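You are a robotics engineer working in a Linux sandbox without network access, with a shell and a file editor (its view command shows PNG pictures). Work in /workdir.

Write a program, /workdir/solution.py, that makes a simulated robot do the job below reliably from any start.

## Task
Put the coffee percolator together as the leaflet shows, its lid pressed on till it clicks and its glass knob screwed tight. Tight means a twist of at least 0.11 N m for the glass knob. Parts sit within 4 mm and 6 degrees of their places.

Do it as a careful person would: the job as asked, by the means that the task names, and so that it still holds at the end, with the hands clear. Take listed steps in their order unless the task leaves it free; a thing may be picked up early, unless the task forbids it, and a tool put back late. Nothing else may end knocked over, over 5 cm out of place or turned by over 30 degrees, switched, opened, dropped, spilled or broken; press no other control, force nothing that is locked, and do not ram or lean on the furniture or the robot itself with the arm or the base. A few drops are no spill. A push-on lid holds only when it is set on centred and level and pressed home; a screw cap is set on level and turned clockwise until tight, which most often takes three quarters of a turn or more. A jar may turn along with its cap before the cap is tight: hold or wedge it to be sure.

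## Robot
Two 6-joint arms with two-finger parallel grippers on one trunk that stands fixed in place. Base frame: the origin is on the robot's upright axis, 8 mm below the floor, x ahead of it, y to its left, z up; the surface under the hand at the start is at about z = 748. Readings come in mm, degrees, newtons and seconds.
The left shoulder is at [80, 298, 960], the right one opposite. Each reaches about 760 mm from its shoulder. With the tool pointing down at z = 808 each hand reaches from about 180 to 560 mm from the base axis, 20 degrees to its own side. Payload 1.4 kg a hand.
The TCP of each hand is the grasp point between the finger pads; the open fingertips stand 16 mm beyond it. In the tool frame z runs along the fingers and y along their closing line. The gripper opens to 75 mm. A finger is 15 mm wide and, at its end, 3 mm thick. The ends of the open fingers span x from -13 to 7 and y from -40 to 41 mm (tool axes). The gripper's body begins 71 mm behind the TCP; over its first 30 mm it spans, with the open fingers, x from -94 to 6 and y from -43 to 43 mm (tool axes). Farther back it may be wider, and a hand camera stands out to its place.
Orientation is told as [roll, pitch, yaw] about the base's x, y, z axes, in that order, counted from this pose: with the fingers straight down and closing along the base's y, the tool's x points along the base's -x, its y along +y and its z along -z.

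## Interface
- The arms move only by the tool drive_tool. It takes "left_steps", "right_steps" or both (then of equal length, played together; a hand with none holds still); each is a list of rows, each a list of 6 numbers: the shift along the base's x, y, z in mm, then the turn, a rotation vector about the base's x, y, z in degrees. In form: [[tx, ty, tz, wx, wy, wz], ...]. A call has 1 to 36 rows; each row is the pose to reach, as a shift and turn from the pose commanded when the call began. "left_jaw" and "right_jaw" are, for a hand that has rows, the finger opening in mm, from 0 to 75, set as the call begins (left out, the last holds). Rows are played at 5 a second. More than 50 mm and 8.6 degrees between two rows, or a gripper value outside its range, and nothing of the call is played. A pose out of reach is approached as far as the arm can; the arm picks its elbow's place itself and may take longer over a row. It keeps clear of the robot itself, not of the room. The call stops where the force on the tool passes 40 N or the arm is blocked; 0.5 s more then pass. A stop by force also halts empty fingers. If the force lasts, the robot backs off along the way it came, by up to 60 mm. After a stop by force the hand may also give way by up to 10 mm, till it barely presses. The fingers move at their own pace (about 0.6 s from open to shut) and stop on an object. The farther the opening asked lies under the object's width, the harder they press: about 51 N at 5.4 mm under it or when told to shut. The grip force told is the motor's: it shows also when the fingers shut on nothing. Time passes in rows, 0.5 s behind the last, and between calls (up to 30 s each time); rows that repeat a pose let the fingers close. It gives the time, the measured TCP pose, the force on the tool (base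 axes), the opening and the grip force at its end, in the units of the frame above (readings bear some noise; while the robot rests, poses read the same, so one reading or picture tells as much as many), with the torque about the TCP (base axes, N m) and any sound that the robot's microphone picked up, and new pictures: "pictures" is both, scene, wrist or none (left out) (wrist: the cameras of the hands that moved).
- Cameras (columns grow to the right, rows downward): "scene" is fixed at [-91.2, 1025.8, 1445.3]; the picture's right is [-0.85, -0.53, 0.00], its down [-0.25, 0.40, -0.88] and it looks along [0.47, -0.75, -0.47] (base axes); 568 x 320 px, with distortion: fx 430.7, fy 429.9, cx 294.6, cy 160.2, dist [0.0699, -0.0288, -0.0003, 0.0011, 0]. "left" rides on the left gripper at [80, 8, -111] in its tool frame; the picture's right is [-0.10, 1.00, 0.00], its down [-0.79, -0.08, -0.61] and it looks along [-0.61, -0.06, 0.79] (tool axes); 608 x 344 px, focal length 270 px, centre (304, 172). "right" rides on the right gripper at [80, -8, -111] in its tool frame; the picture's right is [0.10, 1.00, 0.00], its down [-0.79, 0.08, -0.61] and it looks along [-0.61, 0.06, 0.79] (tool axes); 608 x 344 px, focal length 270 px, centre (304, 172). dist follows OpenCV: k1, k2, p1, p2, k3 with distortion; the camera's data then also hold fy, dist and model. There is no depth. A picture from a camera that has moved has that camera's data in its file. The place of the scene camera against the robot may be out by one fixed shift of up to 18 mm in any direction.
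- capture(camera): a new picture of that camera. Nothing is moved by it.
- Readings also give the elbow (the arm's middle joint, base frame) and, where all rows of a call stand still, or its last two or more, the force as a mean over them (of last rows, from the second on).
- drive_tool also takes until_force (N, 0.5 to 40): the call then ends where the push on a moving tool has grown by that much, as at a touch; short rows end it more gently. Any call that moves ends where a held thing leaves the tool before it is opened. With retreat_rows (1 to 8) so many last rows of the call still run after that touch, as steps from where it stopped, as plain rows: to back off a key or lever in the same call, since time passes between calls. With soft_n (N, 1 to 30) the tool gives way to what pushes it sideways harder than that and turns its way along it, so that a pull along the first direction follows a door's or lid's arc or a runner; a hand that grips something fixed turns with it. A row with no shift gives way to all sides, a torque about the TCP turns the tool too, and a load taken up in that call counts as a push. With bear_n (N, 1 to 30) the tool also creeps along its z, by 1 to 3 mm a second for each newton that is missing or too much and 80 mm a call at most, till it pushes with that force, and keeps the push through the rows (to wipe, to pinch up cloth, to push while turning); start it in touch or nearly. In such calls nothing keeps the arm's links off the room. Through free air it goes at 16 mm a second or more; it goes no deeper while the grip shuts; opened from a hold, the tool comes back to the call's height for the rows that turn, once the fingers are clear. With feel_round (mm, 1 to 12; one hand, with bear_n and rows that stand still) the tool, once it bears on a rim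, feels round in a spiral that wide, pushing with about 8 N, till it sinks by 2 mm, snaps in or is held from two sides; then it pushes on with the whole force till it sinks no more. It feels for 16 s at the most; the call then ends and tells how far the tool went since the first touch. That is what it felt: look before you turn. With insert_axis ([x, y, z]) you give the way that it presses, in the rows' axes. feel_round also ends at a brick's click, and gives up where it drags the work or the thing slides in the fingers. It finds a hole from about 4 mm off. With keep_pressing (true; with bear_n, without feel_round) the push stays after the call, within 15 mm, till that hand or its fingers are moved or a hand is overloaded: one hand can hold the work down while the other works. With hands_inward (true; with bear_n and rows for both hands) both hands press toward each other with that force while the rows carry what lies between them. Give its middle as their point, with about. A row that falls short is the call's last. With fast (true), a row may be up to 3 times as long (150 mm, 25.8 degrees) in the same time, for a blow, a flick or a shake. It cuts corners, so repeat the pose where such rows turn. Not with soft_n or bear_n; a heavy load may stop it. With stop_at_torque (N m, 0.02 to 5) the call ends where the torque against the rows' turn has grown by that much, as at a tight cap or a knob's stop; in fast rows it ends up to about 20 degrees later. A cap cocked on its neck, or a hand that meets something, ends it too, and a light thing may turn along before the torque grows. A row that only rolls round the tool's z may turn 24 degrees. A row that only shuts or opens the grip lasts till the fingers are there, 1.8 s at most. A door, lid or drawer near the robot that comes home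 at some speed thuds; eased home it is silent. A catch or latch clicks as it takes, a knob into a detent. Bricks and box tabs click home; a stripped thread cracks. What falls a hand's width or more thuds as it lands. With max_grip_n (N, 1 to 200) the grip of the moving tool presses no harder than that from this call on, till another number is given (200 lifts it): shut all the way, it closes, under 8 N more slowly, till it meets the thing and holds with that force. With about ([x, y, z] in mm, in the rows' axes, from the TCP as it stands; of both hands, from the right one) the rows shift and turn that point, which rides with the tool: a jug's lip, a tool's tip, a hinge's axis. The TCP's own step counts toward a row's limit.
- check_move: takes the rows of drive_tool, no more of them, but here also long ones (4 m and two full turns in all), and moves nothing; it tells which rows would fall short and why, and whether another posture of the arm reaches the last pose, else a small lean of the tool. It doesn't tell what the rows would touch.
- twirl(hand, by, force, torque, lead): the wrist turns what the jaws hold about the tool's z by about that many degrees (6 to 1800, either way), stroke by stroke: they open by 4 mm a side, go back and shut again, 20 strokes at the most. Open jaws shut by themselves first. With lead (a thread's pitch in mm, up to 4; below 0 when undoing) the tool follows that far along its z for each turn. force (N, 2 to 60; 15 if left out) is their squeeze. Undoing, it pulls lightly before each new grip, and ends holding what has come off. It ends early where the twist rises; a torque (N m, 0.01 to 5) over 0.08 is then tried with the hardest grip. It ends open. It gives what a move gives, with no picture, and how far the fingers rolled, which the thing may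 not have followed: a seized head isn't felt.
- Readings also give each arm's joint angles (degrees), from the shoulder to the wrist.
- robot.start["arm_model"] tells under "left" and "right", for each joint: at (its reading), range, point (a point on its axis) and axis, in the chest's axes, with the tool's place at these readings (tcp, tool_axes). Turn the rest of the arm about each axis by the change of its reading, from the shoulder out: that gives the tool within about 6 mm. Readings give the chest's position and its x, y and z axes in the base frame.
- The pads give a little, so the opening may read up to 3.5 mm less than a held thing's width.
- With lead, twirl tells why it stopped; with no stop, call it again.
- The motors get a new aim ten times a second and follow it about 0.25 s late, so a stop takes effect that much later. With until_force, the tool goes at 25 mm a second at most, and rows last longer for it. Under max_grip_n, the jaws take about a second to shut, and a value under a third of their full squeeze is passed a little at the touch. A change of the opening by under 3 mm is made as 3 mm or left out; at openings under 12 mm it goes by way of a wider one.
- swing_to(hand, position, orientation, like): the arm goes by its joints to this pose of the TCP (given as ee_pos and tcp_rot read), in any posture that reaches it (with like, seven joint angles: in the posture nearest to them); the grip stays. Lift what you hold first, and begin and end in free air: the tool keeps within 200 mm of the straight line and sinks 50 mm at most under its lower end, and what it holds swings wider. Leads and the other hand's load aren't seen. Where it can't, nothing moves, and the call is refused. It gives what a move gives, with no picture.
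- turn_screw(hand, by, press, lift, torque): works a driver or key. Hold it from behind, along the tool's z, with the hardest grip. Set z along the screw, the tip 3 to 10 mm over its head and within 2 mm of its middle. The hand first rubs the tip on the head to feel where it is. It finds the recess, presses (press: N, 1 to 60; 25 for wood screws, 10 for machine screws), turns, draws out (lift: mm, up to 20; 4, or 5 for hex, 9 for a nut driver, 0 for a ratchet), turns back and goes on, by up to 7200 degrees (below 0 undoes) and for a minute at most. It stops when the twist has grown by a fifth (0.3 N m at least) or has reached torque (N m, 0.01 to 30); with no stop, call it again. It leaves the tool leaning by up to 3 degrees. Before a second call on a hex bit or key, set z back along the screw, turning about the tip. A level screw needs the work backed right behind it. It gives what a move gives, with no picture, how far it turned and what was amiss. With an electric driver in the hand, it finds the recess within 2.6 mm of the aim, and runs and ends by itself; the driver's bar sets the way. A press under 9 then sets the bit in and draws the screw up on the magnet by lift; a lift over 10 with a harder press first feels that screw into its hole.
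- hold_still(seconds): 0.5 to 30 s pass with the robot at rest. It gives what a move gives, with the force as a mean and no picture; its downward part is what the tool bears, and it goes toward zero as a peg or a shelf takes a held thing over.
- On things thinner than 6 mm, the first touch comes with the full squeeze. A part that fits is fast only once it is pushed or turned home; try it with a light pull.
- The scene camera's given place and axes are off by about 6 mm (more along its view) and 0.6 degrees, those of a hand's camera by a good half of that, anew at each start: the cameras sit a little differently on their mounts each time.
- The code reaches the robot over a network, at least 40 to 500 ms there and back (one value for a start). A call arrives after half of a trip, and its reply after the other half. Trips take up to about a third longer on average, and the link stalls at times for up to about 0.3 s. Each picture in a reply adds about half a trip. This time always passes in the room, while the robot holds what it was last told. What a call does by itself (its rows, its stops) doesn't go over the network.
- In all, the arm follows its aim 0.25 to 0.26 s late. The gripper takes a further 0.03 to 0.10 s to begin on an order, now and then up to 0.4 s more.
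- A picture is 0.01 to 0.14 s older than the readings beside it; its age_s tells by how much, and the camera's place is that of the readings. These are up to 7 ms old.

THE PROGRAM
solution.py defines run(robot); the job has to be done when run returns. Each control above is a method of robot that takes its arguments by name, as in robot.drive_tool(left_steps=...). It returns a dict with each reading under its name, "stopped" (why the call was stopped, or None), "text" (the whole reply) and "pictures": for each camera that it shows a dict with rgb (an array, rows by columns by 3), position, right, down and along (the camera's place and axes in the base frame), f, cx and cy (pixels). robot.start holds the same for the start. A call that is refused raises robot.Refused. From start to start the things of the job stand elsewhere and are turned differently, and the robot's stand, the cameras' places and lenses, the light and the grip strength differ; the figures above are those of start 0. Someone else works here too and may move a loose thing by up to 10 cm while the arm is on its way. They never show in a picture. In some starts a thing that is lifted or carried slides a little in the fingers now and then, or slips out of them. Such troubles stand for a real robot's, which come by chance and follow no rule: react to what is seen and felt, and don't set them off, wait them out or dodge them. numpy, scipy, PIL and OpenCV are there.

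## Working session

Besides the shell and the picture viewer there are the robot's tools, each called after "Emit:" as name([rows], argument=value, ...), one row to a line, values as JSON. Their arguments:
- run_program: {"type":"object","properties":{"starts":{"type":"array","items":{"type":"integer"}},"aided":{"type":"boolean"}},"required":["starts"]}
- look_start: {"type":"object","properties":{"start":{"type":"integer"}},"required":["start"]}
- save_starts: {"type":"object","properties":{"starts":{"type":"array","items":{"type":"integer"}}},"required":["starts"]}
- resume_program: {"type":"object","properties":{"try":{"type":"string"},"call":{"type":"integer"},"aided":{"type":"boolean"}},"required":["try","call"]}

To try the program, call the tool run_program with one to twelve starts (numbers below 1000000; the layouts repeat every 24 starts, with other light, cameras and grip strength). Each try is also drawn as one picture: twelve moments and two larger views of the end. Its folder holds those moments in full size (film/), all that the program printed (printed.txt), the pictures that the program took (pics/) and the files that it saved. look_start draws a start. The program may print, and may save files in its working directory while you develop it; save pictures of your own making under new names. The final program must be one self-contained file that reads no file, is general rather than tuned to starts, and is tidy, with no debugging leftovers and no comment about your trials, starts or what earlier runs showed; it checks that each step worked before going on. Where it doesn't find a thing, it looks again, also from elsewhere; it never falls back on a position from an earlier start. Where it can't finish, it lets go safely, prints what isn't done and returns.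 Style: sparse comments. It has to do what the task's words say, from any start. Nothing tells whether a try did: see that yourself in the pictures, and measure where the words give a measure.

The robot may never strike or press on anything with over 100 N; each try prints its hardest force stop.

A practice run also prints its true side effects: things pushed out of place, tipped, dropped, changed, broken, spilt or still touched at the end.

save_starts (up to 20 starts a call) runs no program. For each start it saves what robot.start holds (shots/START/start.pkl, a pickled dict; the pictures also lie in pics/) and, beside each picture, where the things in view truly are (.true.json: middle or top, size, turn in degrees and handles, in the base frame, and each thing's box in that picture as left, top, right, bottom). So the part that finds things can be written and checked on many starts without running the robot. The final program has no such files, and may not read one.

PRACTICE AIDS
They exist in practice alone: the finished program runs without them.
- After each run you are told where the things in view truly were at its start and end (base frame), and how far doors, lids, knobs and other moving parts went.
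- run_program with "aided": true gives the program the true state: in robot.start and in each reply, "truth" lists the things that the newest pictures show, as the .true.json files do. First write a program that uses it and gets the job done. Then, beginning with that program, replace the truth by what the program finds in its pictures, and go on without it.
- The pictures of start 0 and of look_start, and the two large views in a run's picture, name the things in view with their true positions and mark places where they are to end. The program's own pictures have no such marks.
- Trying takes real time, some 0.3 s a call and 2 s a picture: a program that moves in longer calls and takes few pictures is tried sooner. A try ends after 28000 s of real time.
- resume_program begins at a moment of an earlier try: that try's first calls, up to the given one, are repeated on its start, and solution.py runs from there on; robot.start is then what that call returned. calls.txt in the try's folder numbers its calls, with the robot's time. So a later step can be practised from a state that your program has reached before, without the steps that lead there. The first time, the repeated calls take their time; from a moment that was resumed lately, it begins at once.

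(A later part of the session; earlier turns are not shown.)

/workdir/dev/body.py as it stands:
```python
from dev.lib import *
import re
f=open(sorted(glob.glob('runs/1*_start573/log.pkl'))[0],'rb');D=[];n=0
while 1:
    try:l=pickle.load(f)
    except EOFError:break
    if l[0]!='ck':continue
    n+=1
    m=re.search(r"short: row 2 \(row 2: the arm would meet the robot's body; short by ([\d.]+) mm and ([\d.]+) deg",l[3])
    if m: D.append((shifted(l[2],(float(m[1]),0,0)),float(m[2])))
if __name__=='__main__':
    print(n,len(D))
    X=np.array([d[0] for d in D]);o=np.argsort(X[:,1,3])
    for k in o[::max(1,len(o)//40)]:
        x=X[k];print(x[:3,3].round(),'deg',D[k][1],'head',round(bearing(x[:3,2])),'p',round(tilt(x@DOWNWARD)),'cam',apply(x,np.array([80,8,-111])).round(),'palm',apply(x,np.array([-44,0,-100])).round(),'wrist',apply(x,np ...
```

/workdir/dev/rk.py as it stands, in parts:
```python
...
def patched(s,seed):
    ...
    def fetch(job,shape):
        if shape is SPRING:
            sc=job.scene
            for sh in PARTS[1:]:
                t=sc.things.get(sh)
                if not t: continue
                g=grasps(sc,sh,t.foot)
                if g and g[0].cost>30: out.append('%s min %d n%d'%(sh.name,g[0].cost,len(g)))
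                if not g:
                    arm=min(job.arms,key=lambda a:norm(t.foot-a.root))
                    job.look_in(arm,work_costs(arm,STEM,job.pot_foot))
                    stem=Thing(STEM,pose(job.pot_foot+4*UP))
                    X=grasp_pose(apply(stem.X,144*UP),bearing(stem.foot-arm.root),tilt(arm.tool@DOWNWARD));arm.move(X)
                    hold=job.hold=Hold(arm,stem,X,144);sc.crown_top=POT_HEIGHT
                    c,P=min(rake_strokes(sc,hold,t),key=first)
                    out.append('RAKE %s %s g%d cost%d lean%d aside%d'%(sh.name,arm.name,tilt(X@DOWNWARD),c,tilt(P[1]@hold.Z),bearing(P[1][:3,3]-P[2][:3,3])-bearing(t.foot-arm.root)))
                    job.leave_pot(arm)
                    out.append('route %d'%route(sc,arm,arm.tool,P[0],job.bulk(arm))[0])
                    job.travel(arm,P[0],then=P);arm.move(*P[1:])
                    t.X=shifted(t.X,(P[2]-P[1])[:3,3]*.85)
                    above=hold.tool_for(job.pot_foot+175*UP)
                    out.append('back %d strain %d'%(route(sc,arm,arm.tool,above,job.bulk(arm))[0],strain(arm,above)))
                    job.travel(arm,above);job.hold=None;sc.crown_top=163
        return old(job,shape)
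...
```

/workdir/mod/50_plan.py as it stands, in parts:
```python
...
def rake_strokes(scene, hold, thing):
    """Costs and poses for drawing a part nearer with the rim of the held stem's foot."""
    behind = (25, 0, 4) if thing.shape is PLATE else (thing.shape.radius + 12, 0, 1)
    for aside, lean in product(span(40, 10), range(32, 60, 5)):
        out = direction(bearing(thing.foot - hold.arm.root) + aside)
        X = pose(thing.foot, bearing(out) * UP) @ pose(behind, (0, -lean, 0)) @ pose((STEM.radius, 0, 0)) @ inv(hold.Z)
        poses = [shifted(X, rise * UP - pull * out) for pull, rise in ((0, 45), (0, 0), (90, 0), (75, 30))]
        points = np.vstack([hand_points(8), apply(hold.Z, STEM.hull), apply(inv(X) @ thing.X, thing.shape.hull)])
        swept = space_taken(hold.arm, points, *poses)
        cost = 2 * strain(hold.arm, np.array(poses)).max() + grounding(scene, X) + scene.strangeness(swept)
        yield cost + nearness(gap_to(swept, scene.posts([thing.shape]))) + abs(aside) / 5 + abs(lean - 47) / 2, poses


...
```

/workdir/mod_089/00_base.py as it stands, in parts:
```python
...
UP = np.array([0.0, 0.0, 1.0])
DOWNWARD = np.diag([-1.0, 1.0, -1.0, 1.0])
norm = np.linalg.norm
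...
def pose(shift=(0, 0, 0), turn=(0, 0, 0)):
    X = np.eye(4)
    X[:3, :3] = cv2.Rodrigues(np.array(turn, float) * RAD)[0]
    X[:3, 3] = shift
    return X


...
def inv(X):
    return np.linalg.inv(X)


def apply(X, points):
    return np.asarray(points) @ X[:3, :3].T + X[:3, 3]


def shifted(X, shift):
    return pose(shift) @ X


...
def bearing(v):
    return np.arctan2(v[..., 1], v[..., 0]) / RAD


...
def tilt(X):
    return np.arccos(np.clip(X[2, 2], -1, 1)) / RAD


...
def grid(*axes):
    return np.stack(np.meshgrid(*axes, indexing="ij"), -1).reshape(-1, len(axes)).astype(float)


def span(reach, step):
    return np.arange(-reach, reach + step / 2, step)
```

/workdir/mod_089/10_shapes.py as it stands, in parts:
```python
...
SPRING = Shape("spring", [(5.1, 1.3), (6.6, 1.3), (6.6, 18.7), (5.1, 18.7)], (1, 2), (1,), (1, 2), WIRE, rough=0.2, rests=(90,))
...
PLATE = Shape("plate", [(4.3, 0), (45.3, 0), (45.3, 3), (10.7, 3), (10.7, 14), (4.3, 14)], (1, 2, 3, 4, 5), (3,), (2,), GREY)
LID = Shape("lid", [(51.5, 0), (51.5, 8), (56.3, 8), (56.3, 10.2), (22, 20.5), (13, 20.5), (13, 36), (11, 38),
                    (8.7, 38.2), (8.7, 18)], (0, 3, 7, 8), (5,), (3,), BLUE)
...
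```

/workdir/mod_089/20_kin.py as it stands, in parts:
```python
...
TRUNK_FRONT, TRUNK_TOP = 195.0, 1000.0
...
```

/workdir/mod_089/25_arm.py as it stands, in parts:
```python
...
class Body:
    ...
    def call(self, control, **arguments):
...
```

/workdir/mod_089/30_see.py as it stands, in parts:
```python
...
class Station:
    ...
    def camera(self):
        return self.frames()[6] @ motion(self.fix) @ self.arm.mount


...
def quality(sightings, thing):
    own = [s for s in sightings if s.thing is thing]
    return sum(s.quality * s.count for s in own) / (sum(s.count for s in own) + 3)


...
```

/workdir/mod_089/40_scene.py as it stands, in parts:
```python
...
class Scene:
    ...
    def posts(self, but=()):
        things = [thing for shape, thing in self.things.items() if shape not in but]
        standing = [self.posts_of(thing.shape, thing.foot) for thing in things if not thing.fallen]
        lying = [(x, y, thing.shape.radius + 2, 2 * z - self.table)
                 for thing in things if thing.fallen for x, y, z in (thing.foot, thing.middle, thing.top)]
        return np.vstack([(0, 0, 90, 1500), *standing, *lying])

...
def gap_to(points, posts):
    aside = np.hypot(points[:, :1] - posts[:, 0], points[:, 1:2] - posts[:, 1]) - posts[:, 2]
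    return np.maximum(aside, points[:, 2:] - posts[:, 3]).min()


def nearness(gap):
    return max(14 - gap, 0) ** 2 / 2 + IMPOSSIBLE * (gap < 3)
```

```bash
cd /workdir && python3 - <<'E'
from dev.ed import sub
sub('40','''        if score <= (0.1 if shape is SPRING else 0.22):''','''        if score <= 0.1 or (score <= 0.22 and shape is not SPRING and quality(found, thing) < 0.62):''')
sub('50','''    camera, palm = ((X @ part)[..., :3, 3] - errors[0, :3] for part in (arm.mount, PALM))
    inside = np.minimum(TRUNK_FRONT - np.minimum(camera, palm - PALM_RADIUS)[..., 0], TRUNK_TOP - camera[..., 2])
''','''    bulges = np.array([X[..., :3, :3] @ point + X[..., :3, 3] for point in (arm.mount[:3, 3], *KNUCKLES)]) - errors[0, :3]
    inside = np.minimum(TRUNK_FRONT - bulges[..., 0], TRUNK_TOP - bulges[..., 2]).max(0)
''')
sub('50','PALM, PALM_RADIUS = pose((-44, 0, -100)), 33\n','KNUCKLES = grid([-75], (-22, 22), [-75])\n')
sub('70','key=lambda arm: norm(thing.foot - arm.root))','key=lambda arm: abs(norm((thing.foot - arm.root)[:2]) - 600))')
sub('70','''            self.body.call("capture", camera="scene"); say(truth''','''            thing.X = poses[2] @ inv(poses[1]) @ thing.X
            self.body.call("capture", camera="scene"); say(truth''')
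E
cat >> dev/body.py <<'E'
    P=np.array([(80,8,-111),*KNUCKLES]);m=np.array([apply(x,P)[:,0].min() for x in X]);print('\nboundary',np.percentile(m,[10,50,75,90,97,100]).round())
    for k in np.argsort(-m)[:6]: print('boundary',m[k].round(),X[k][:3,3].round(),round(bearing(X[k][:3,2])),round(tilt(X[k]@DOWNWARD)))
E
python3 -m dev.body | grep boundary; sed -i 's/key=lambda a:norm(t.foot-a.root)/key=lambda a:abs(norm((t.foot-a.root)[:2])-600)/' dev/rk.py; for k in 1 2 3 4 5; do SEED=$k python3 -m dev.rk 573 129 2>&1 | cut -c1-250; done
```

```text
boundary [141. 187. 192. 195. 198. 201.]
boundary 201.0 [ 217. -183.  794.] -78 24
boundary 200.0 [ 222. -243.  818.] -77 48
boundary 198.0 [ 223. -320.  782.] -80 54
boundary 198.0 [221. 176. 791.] -82 48
boundary 198.0 [ 221. -211.  793.] -80 48
boundary 198.0 [ 222. -313.  795.] -80 51
573 pot:r39>400,-100 kno:r14>420,-340 lid:l59>550,-150 pot[394, 524] eye 369/0.14  21s
     lid min 58 n5
129 pot:l39>490,200 fil:r56>360,140 pot[441, 659] eye 370/0.16  17s
     filter min 34 n72
573 pot:r39>400,-100 kno:l24>490,10 lid:l59>560,-100 pot[394, 524] eye 370/0.14  19s
     lid min 60 n3
129 pot:l39>490,200 fil:r48>360,140 pot[441, 659] eye 369/0.16  16s
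     filter min 32 n110
573 pot:r39>400,-100 kno:l24>490,10 lid:l59>350,-300 pot[394, 524] eye 370/0.12  18s
     lid min 41 n16
129 pot:l39>490,200 fil:r52>360,140 pot[441, 659] eye 370/0.16  17s
     filter min 33 n106
573 pot:r39>400,-100 kno:l24>490,10 lid:l63>350,-300 pot[394, 524] eye 370/0.14  18s
     lid min 83 n1
129 pot:l39>490,200 fil:r56>350,150 pot[441, 659] eye 370/0.16  16s
     filter min 37 n109
573 pot:r39>400,-100 kno:r14>420,-340 lid:l58>560,-100 pot[394, 524] eye 369/0.12  21s
     lid min 40 n25
129 pot:l39>490,200 fil:r48>360,140 pot[441, 659] eye 370/0.16  17s
     filter min 35 n108
```

```bash
cd /workdir; cmp solution.py final_089.py && echo "solution = final_089"; diff -r mod_089 mod | grep '^[<>]' | cut -c1-170; sed -i 's/KNUCKLES = grid(\[-75\], (-22, 22), \[-75\])/KNUCKLES = grid([-75], (-36, 36), [-75])/' mod/50_plan.py; for k in 1 2 3 4 5; do SEED=$k python3 -m dev.rk 573 129 2>&1 | cut -c1-250; done
```

```text
solution = final_089
<         if score <= (0.1 if shape is SPRING else 0.22):
>         if score <= 0.1 or (score <= 0.22 and shape is not SPRING and quality(found, thing) < 0.62):
> KNUCKLES = grid([-75], (-22, 22), [-75])
<     camera = (X @ arm.mount)[..., :3, 3] - errors[0, :3]
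<     past = np.max([np.maximum(JOINT_LOW - q, q - JOINT_HIGH).max(-1) * 4, stretch - FULL_STRETCH, 200 - stretch,
<                    np.minimum(TRUNK_FRONT - camera[..., 0], TRUNK_TOP - camera[..., 2])], 0)
>     bulges = np.array([X[..., :3, :3] @ point + X[..., :3, 3] for point in (arm.mount[:3, 3], *KNUCKLES)]) - errors[0, :3]
>     inside = np.minimum(TRUNK_FRONT - bulges[..., 0], TRUNK_TOP - bulges[..., 2]).max(0)
>     past = np.max([np.maximum(JOINT_LOW - q, q - JOINT_HIGH).max(-1) * 4, stretch - FULL_STRETCH, 200 - stretch, inside], 0)
> SWINGS = (0, 0, -14, 12, -7)
<         arm = min(self.arms, key=lambda arm: norm(thing.foot - arm.root))
>         arm = min(self.arms, key=lambda arm: abs(norm((thing.foot - arm.root)[:2]) - 600))
>             thing.X = poses[2] @ inv(poses[1]) @ thing.X
<             self.survey(missing)
>             self.survey(missing, SWINGS[2])
<             for attempt, swing in enumerate((0, 0, -14, 12, -7)):
>             for attempt, swing in enumerate(SWINGS):
573 pot:r39>400,-100 FAIL the lid is out of reach pot[394, 524] eye 369/0.14 ['2 j0 f30 g-20 z1'] 12s
     RAKE lid left g44 cost2086 lean32 aside-9 | route 6 | back 6 strain 0
129 pot:l39>490,200 fil:r56>360,140 pot[441, 659] eye 370/0.16  17s
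     filter min 43 n20
573 pot:r39>400,-100 FAIL the lid is out of reach pot[394, 524] eye 369/0.14 ['2 j0 f29 g-20 z1'] 12s
     RAKE lid left g44 cost2088 lean32 aside-9 | route 8 | back 8 strain 0
129 pot:l39>490,200 fil:r56>360,140 pot[441, 659] eye 369/0.16  17s
     filter min 35 n62
573 pot:r39>400,-100 kno:l24>490,10 lid:l63>560,-100 pot[394, 524] eye 370/0.12  20s
     lid min 85 n1
129 pot:l39>490,200 fil:r56>360,140 pot[441, 659] eye 370/0.16  17s
     filter min 42 n72
573 pot:r39>400,-100 FAIL the lid is out of reach pot[394, 524] eye 370/0.14 ['2 j0 f30 g-20 z1'] 12s
     RAKE lid left g44 cost2087 lean32 aside-9 | route 7 | back 7 strain 0
129 pot:l39>490,200 fil:r56>350,150 pot[441, 659] eye 370/0.16  17s
     filter min 37 n38
573 pot:r39>400,-100 kno:r14>420,-340 lid:l63>550,-150 pot[394, 524] eye 369/0.12  22s
     lid min 74 n1
129 pot:l39>490,200 fil:r56>360,140 pot[441, 659] eye 370/0.16  17s
     filter min 39 n42
```

```bash
cd /workdir && python3 - <<'E'
from dev.ed import sub
sub('50','''    behind = (25, 0, 4) if thing.shape is PLATE else (thing.shape.radius + 12, 0, 1)
    for aside, lean in product(span(40, 10), range(32, 60, 5)):''','''    behind = {PLATE: (25, 0, 4), LID: (26, 0, 23)}.get(thing.shape, (thing.shape.radius + 12, 0, 1))
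    for aside, lean, pull in product(span(40, 10), range(32, 60, 5), (90, 65)):''')
sub('50','''        poses = [shifted(X, rise * UP - pull * out) for pull, rise in ((0, 45), (0, 0), (90, 0), (75, 30))]''','''        poses = [shifted(X, rise * UP - back * out) for back, rise in ((0, 45), (0, 0), (pull, 0), (pull - 15, 30))]''')
sub('50','''        yield cost + nearness(gap_to(swept, scene.posts([thing.shape]))) + abs(aside) / 5 + abs(lean - 47) / 2, poses''','''        cost += abs(aside) / 5 + abs(lean - 47) / 2 + 2 * (90 - pull)
        yield cost + nearness(gap_to(swept, scene.posts([thing.shape]))), poses''')
sub('50','(-36, 36), [-75])','(-40, 40), [-75])')
E
for k in 1 2 3 4 5; do SEED=$k python3 -m dev.rk 573 129 2>&1 | cut -c1-250; done
```

```text
573 pot:r39>400,-100 FAIL the lid is out of reach pot[394, 524] eye 369/0.14 ['2 j0 f30 g-8 z23'] 12s
     RAKE lid left g44 cost38 lean32 aside-20 | route 6 | back 6 strain 0
129 pot:l39>490,200 fil:r56>360,140 pot[441, 659] eye 370/0.16  16s
     filter min 50 n16
573 pot:r39>400,-100 FAIL the lid is out of reach pot[394, 524] eye 369/0.14 ['2 j0 f29 g-8 z23'] 11s
     RAKE lid left g44 cost39 lean32 aside-20 | route 8 | back 8 strain 0
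129 pot:l39>490,200 fil:r56>360,140 pot[441, 659] eye 369/0.16  16s
     filter min 35 n40
573 pot:r39>400,-100 FAIL the lid is out of reach pot[394, 524] eye 370/0.12 ['2 j0 f29 g-8 z23'] 11s
     RAKE lid left g44 cost41 lean32 aside-20 | route 6 | back 6 strain 0
129 pot:l39>490,200 fil:r56>360,140 pot[441, 659] eye 370/0.16  16s
     filter min 42 n56
573 pot:r39>400,-100 FAIL the lid is out of reach pot[394, 524] eye 370/0.14 ['2 j0 f30 g-8 z23'] 11s
     RAKE lid left g44 cost39 lean32 aside-20 | route 7 | back 7 strain 0
129 pot:l39>490,200 fil:r56>350,150 pot[441, 659] eye 370/0.16  15s
     filter min 37 n30
573 pot:r39>400,-100 kno:r14>420,-340 lid:l63>550,-150 pot[394, 524] eye 369/0.12  22s
     lid min 75 n1
129 pot:l39>490,200 fil:r56>360,140 pot[441, 659] eye 370/0.16  16s
     filter min 39 n34
```

```bash
cd /workdir && cmp solution.py final_089.py && echo same && wc solution.py && python3 -c "import ast;ast.parse(open('solution.py').read())" && grep -n "open(\|np.load\|pickle\|truth\|imwrite\|\.save(" solution.py | head; grep -n "#" solution.py | head -50
```

```text
same
  2185  12993 105090 solution.py
27:# ---------------------------------------------------------------- geometry
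112:# ---------------------------------------------------------------- the parts
259:# ---------------------------------------------------------------- the arms' build
270:# A finger in the tool frame, y counted from its pad.
391:# ---------------------------------------------------------------- moving
393:# How far an aim must lead each joint to overcome its friction, turning backward and forward.
547:# ---------------------------------------------------------------- seeing
944:# ---------------------------------------------------------------- the table and what is on it
1113:# ---------------------------------------------------------------- planning
1460:# ---------------------------------------------------------------- handling things on the table
1712:        if shape is SPRING or hold.fallen:  # One picture can't tell where these are.
1784:# ---------------------------------------------------------------- putting it together
2034:        if shape is SPRING:  # It lies too deep to be seen, but the basket's height tells that it is there.
2102:            if height < before - 5 or tilt(inv(pot.X) @ knob.X) > 8:  # It is not on the thread.
```

```bash
cd /workdir && ls runs | tail -30
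```

```text
086_start559
086_start560
086_start561
086_start562
086_start563
087_start1125
087_start515
087_start9
088_start1019
088_start1089
088_start177
088_start9
089_start564
089_start565
089_start566
089_start567
089_start568
089_start569
089_start570
089_start571
089_start572
089_start573
089_start574
089_start575
098_start573
099_start129
099_start2202
099_start2234
099_start573
100_start573
```

```bash
cd /workdir && ls runs/089_start564 runs/098_start573 runs/100_start573; for d in runs/089_start5* runs/098* runs/099* runs/100*; do echo "== $d"; tail -n 8 $d/printed.txt | cut -c1-220; done
```

```text
runs/089_start564:
calls.txt
film
film.png
pics
printed.txt
solution.py

runs/098_start573:
calls.txt
film
film.png
log.pkl
log.txt
pics
printed.txt
solution.py

runs/100_start573:
calls.txt
film
film.png
log.pkl
log.txt
pics
printed.txt
solution.py
== runs/089_start564
The percolator is assembled.
== runs/089_start565
The percolator is assembled.
== runs/089_start566
The percolator is assembled.
== runs/089_start567
The percolator is assembled.
== runs/089_start568
The percolator is assembled.
== runs/089_start569
The percolator is assembled.
== runs/089_start570
Setback: stopped in row 5 (left hand): the held thing left the tool; the commanded pose is now the measured one
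The percolator is assembled.
== runs/089_start571
Setback: the pot is not where it was
The percolator is assembled.
== runs/089_start572
The percolator is assembled.
== runs/089_start573
Setback: the lid was not found
Setback: the lid was not found
Setback: a pose was not reached
Setback: a pose was not reached
Setback: a pose was not reached
Not fitted: lid, seal ring, knob
== runs/089_start574
The percolator is assembled.
== runs/089_start575
The percolator is assembled.
== runs/098_start573
== runs/099_start129
The percolator is assembled.
== runs/099_start2202
Setback: the filter is not where it was
The percolator is assembled.
== runs/099_start2234
The percolator is assembled.
== runs/099_start573
Setback: the lid is out of reach
Setback: the fingers missed the lid
Setback: the fingers missed the lid
Setback: the lid was not found
Setback: the lid was not found
Not fitted: lid, seal ring, knob
== runs/100_start573
```

```bash
cd /workdir && sed -n 2040,2185p solution.py
```

```text
            seat = inv(pot.X) @ part.X
            amiss = any(np.greater((seat[2, 3] - handling.sits, tilt(seat)), (3, 7) if shape in (RING, KNOB) else (5.5, 4)))
            if amiss and shape is RING and norm(seat[:2, 3]) < 7:
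                self.tamp_ring(arm, pot, part)
            elif shape is KNOB and (amiss or not self.tight):
                self.mend_knob(self.retake(arm, part, KNOB_GRIP, 0))
            elif amiss or (shape is LID and not self.clicked):
                self.put_in(self.retake(arm, part, handling.grips[0], 8))
            elif handling.sits < HANDLING[LID].sits and norm(self.axis) > (1.5 if shape is STEM else 2.3) + 0.15 * attempt:
                aim = (aim - 0.6 * self.axis) * (attempt > 0)
                self.retake(arm, stem, STEM_GRIP, 5)
                self.stand_stem(pot, aim)
                self.let_go()
            else:
                return
        raise Setback(f"the {shape.name} does not sit right")

    def twist_knob(self, angle, force=6):
        """Turns the held knob clockwise about its own axis while pressing on it. Returns the torque that is read."""
        hold, arm = self.hold, self.hold.arm
        axis = pose(apply(arm.tool, hold.foot))
        poses = [axis @ pose(turn=-turn * UP) @ inv(axis) @ arm.tool for turn in np.linspace(0, angle, 3 + angle // 5)]
        aims = arm.led(np.array([arm.q, *(q for X in poses[1:] if (q := arm.joints_for(X)) is not None)]))[0]
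        aims = [arm.q, *aims, aims[-1], aims[-1]]
        arm.play([q + arm.lead_for(q, hold.foot, -min(force, 14 + 14 * row) * UP) for row, q in enumerate(aims)])
        return arm.torque

    def tighten(self, enough):
        """Twists a little further, bearing down ever harder so that the pot doesn't turn along."""
        for force in (16, 22, 28):
            torque = self.twist_knob(6, force)
            self.ease_off(force)
            if torque > enough:
                return True
        return False

    def screw_tight(self, hold):
        """Turns the knob stroke by stroke, until it is felt to be tight in two grips running."""
        arm, self.tight = hold.arm, False
        hold.taken_at, foot = arm.tool, apply(arm.tool, hold.foot)
        turns = [turn for turn in range(45, -46, -15) if abs(turn) < 20 or strain(arm, hold.tool_for(foot, turn)) < 4]
        self.watch(arm, *(hold.tool_for(foot, turn) for turn in turns))
        height = self.held_in_pot()[2, 3]
        now, torques, stiff, felt = 0, self.torques, False, 0
        for _ in range(1000 // (turns[0] - turns[-1])):
            for turn in [turn for turn in turns if turn < now and (height < HANDLING[KNOB].sits + 2.5 or turn in (0, turns[-1]))]:
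                if not stiff:
                    torques.append(self.twist_knob(now - turn))
                elif self.tighten(np.median(torques) + TIGHT):
                    felt += 1
                    break
                now, stiff, felt = turn, not stiff and torques[-1] > np.median(torques) + TIGHT / 2, 0
            self.let_go(17)
            if felt == 2:
                self.tight = True
                return
            foot = apply(arm.tool, hold.foot)
            turns = [turn for turn in turns if turn < 20 or arm.joints_for(hold.tool_for(foot, turn)) is not None]
            arm.move(*(hold.tool_for(foot, turn) for turn in turns[::-1] if turn > now or turn == turns[0]), step=100)
            now = turns[0]
            pot, knob, _ = self.see_seated(arm, KNOB, height)
            before, height = height, apply(inv(pot.X), knob.foot)[2]
            if height < before - 5 or tilt(inv(pot.X) @ knob.X) > 8:  # It is not on the thread.
                return
            arm.nudge(hold.tool_for(knob.foot + (KNOB_GRIP - hold.height) * UP, now), hold.foot, (1, 1, 1.5, 2, 2, 8))
            arm.grip(0, HANDLING[KNOB].force)
            self.hold = hold
        self.let_go(17)

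    def rake_in(self, thing):
        """Borrows the stem from the pot to draw a part nearer."""
        arm = min(self.arms, key=lambda arm: norm(thing.foot - arm.root))
        self.look_in(arm, work_costs(arm, STEM, self.pot_foot))
        hold = self.retake(arm, self.see_seated(arm, STEM)[1], STEM_GRIP, 5)
        self.done, self.scene.crown_top = [], POT_HEIGHT
        cost, poses = min(rake_strokes(self.scene, hold, thing), key=first)
        if cost < IMPOSSIBLE:
            self.travel(arm, poses[0], then=poses)
            arm.move(*poses[1:], step=6, free=False)
        self.put_in(hold)
        self.fit_part(STEM)
        self.survey([thing.shape])

    def gather(self):
        """Rakes in what no hand reaches, while the stem is still free."""
        if missing := set(PARTS[1:]) - set(self.scene.things):
            self.survey(missing)
        for shape in 2 * PARTS[1:]:
            if (thing := self.scene.things.get(shape)) and not grasps(self.scene, shape, thing.foot):
                self.rake_in(thing)

    def fit_part(self, shape, again=False):
        if shape in self.scene.things:
            if again and self.done:
                self.settle(self.done[-1])
            elif again:
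                self.stand_pot()
            if shape is SPRING:
                self.gather()
            hold = self.fetch(shape)
            if shape is not SPRING:
                self.fetched.add(shape)
            self.put_in(hold)
        if shape not in self.fetched:
            raise Setback(f"the {shape.name} was not found")
        self.settle(shape)
        self.done.append(shape)

    def stand_pot(self):
        if not self.rearrange(POT, 12) and self.clear_way(POT, grasps(self.scene, POT, self.pot_foot)):
            self.rearrange(POT, 12)

    def assemble(self):
        for shape in (POT, *PARTS):
            for attempt, swing in enumerate((0, 0, -14, 12, -7)):
                try:
                    if attempt or not self.scene.things:
                        self.free_hands()
                        self.survey(set(SEARCH_ORDER) - set(self.done) - (self.fetched & {SPRING}), swing)
                    if shape is POT:
                        self.stand_pot()
                    while shape not in (POT, *self.done):
                        self.fit_part(PARTS[len(self.done)], attempt > 0)
                    break
                except (Setback, np.linalg.LinAlgError) as trouble:
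                    print(f"Setback: {trouble}")
            else:
                return

    def withdraw(self):
        for _ in range(2):
            with suppress(Setback):
                self.free_hands()
        for arm in self.far_hand_last():
            with suppress(Setback):
                if self.hold:
                    self.let_go()
                self.park(arm)


def run(robot):
    assembler = Assembler(robot)
    assembler.assemble()
    assembler.withdraw()
    missing = [shape.name for shape in PARTS if shape not in assembler.done]
    print("Not fitted: " + ", ".join(missing) if missing else "The percolator is assembled.")
```

```bash
cd /workdir && for d in runs/098_start573 runs/100_start573; do echo "== $d"; tail -n 22 $d/solution.py; head -c 900 $d/log.txt; echo; wc -l $d/calls.txt; done; for d in runs/089_start5*; do cmp $d/solution.py solution.py; done; echo compared
```

```text
== runs/098_start573
    return view
Worker.look=_logged_look
def run(robot):
    job=_A(robot);place=np.array([194,-338,747+22.])
    for arm in job.arms:
        arm.move(homes(arm)[0],jaw=48)
    def check(arm,X,tag):
        S=arm.commanded_pose()
        r=robot.check_move(**{arm.name+'_steps':[[*(X[:3,3]-S[:3,3]),*twist(X@inv(S))[3:]]]})
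        say(arm.name,tag,'strain',round(float(strain(arm,X))),(X@arm.mount)[:3,3].round(),r['text'][:330].replace('\n',' '))
    L,R=job.arms
    R.move(homes(R)[2])
    L.move(tool_pose((330,-200,900),-65,48))
    for aside in (0,-24,-48):
      for pitch in (36,48,57):
        X=grasp_pose(place,bearing(place-L.root)+aside,pitch)
        check(L,X,(aside,pitch));check(L,X@BACK,'back')
    L.move(homes(L)[0]);R.move(tool_pose((330,-340,900),-10,0))
    for aside in (0,40,-40,80):
      for pitch in (-10,-25,-40):
        X=grasp_pose(place,bearing(place-R.root)+aside,pitch)
        check(R,X,(aside,pitch));check(R,X@BACK,'back')
left (0, 36) strain 1198 [ 173. -206.  828.] left hand would fall short: row 1 (row 1: the arm would meet the robot's body; short by 49.0 mm and 4.0 degrees; no clear posture reaches the last pose from here)
left back strain 1070 [ 166. -174.  873.] left hand would fall short: row 1 (row 1: the arm would meet the robot's body; short by 26.0 mm and 3.0 degrees; no clear posture reaches the last pose from here)
left (0, 48) strain 1057 [ 171. -197.  799.] left hand would fall short: row 1 (row 1: the arm would meet the robot's body; short by 51.0 mm and 3.0 degrees; no clear posture reaches the last pose from here)
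left back strain 1079 [ 163. -157.  836.] left hand would fall short: row 1 (row 1: the arm would meet the robot's body; short by 38.0 mm and 3.0 degrees; no clear posture reaches the last pose from here)
left (0, 57) strain 1059 [ 171. -194.  777.] left hand would fall short: r
50 runs/098_start573/calls.txt
== runs/100_start573
_look=Worker.look
def _logged_look(self,arm):
    view=_look(self,arm)
    log('view', arm.name, self.body.reply, [(a.errors.copy(), a.mount, a.table_tint) for a in self.arms], self.scene.table)
    return view
Worker.look=_logged_look
def run(robot):
    import re
    job=_A(robot);rng=np.random.default_rng(0)
    for arm in job.arms:
        arm.move(homes(arm)[0],jaw=48)
    def check(arm,X):
        S=arm.commanded_pose();row=lambda X:[*(X[:3,3]-S[:3,3]),*twist(X@inv(S))[3:]]
        r=robot.check_move(**{arm.name+'_steps':[row(shifted(X,(150,0,0))),row(X)]})
        log('ck',arm.side,X,r['text'])
    L,R=job.arms
    R.move(homes(R)[2])
    L.move(tool_pose((330,-100,900),-55,45))
    for k in range(220):
        place=np.array([150,rng.uniform(-340,400) if k%2 else rng.uniform(-340,-200),rng.uniform(755,790) if k%3 else rng.uniform(790,950)])
        X=grasp_pose(place,bearing(place+(80,0,0)-L.root)+rng.uniform(-55,40),rng.uniform(15,65) if place[1]>-200 else rng.uniform(45,65))
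        check(L,X)

226 runs/100_start573/calls.txt
compared
```

View /workdir/runs/089_start575/film.png

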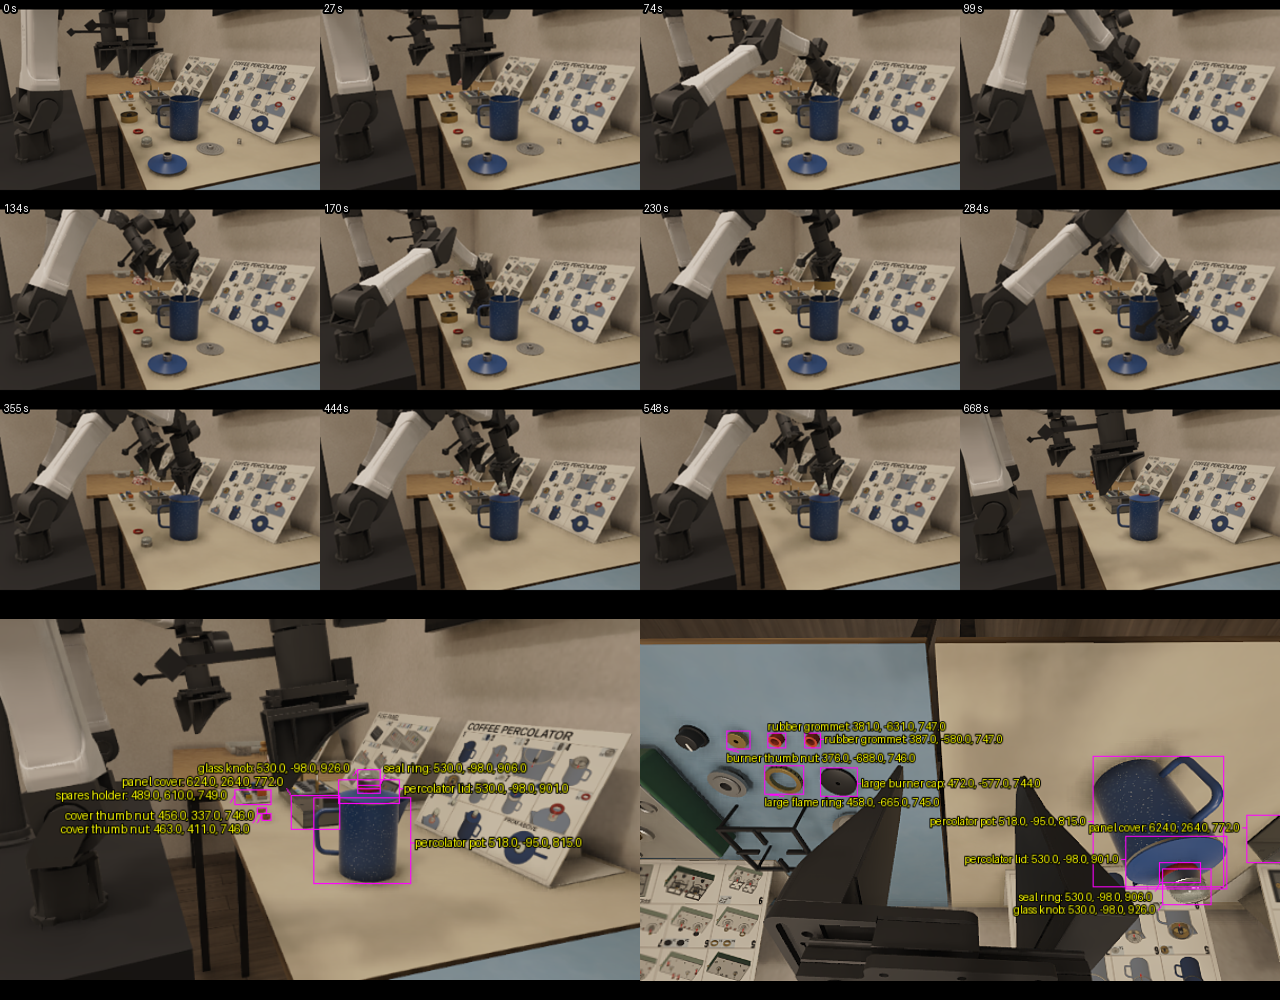

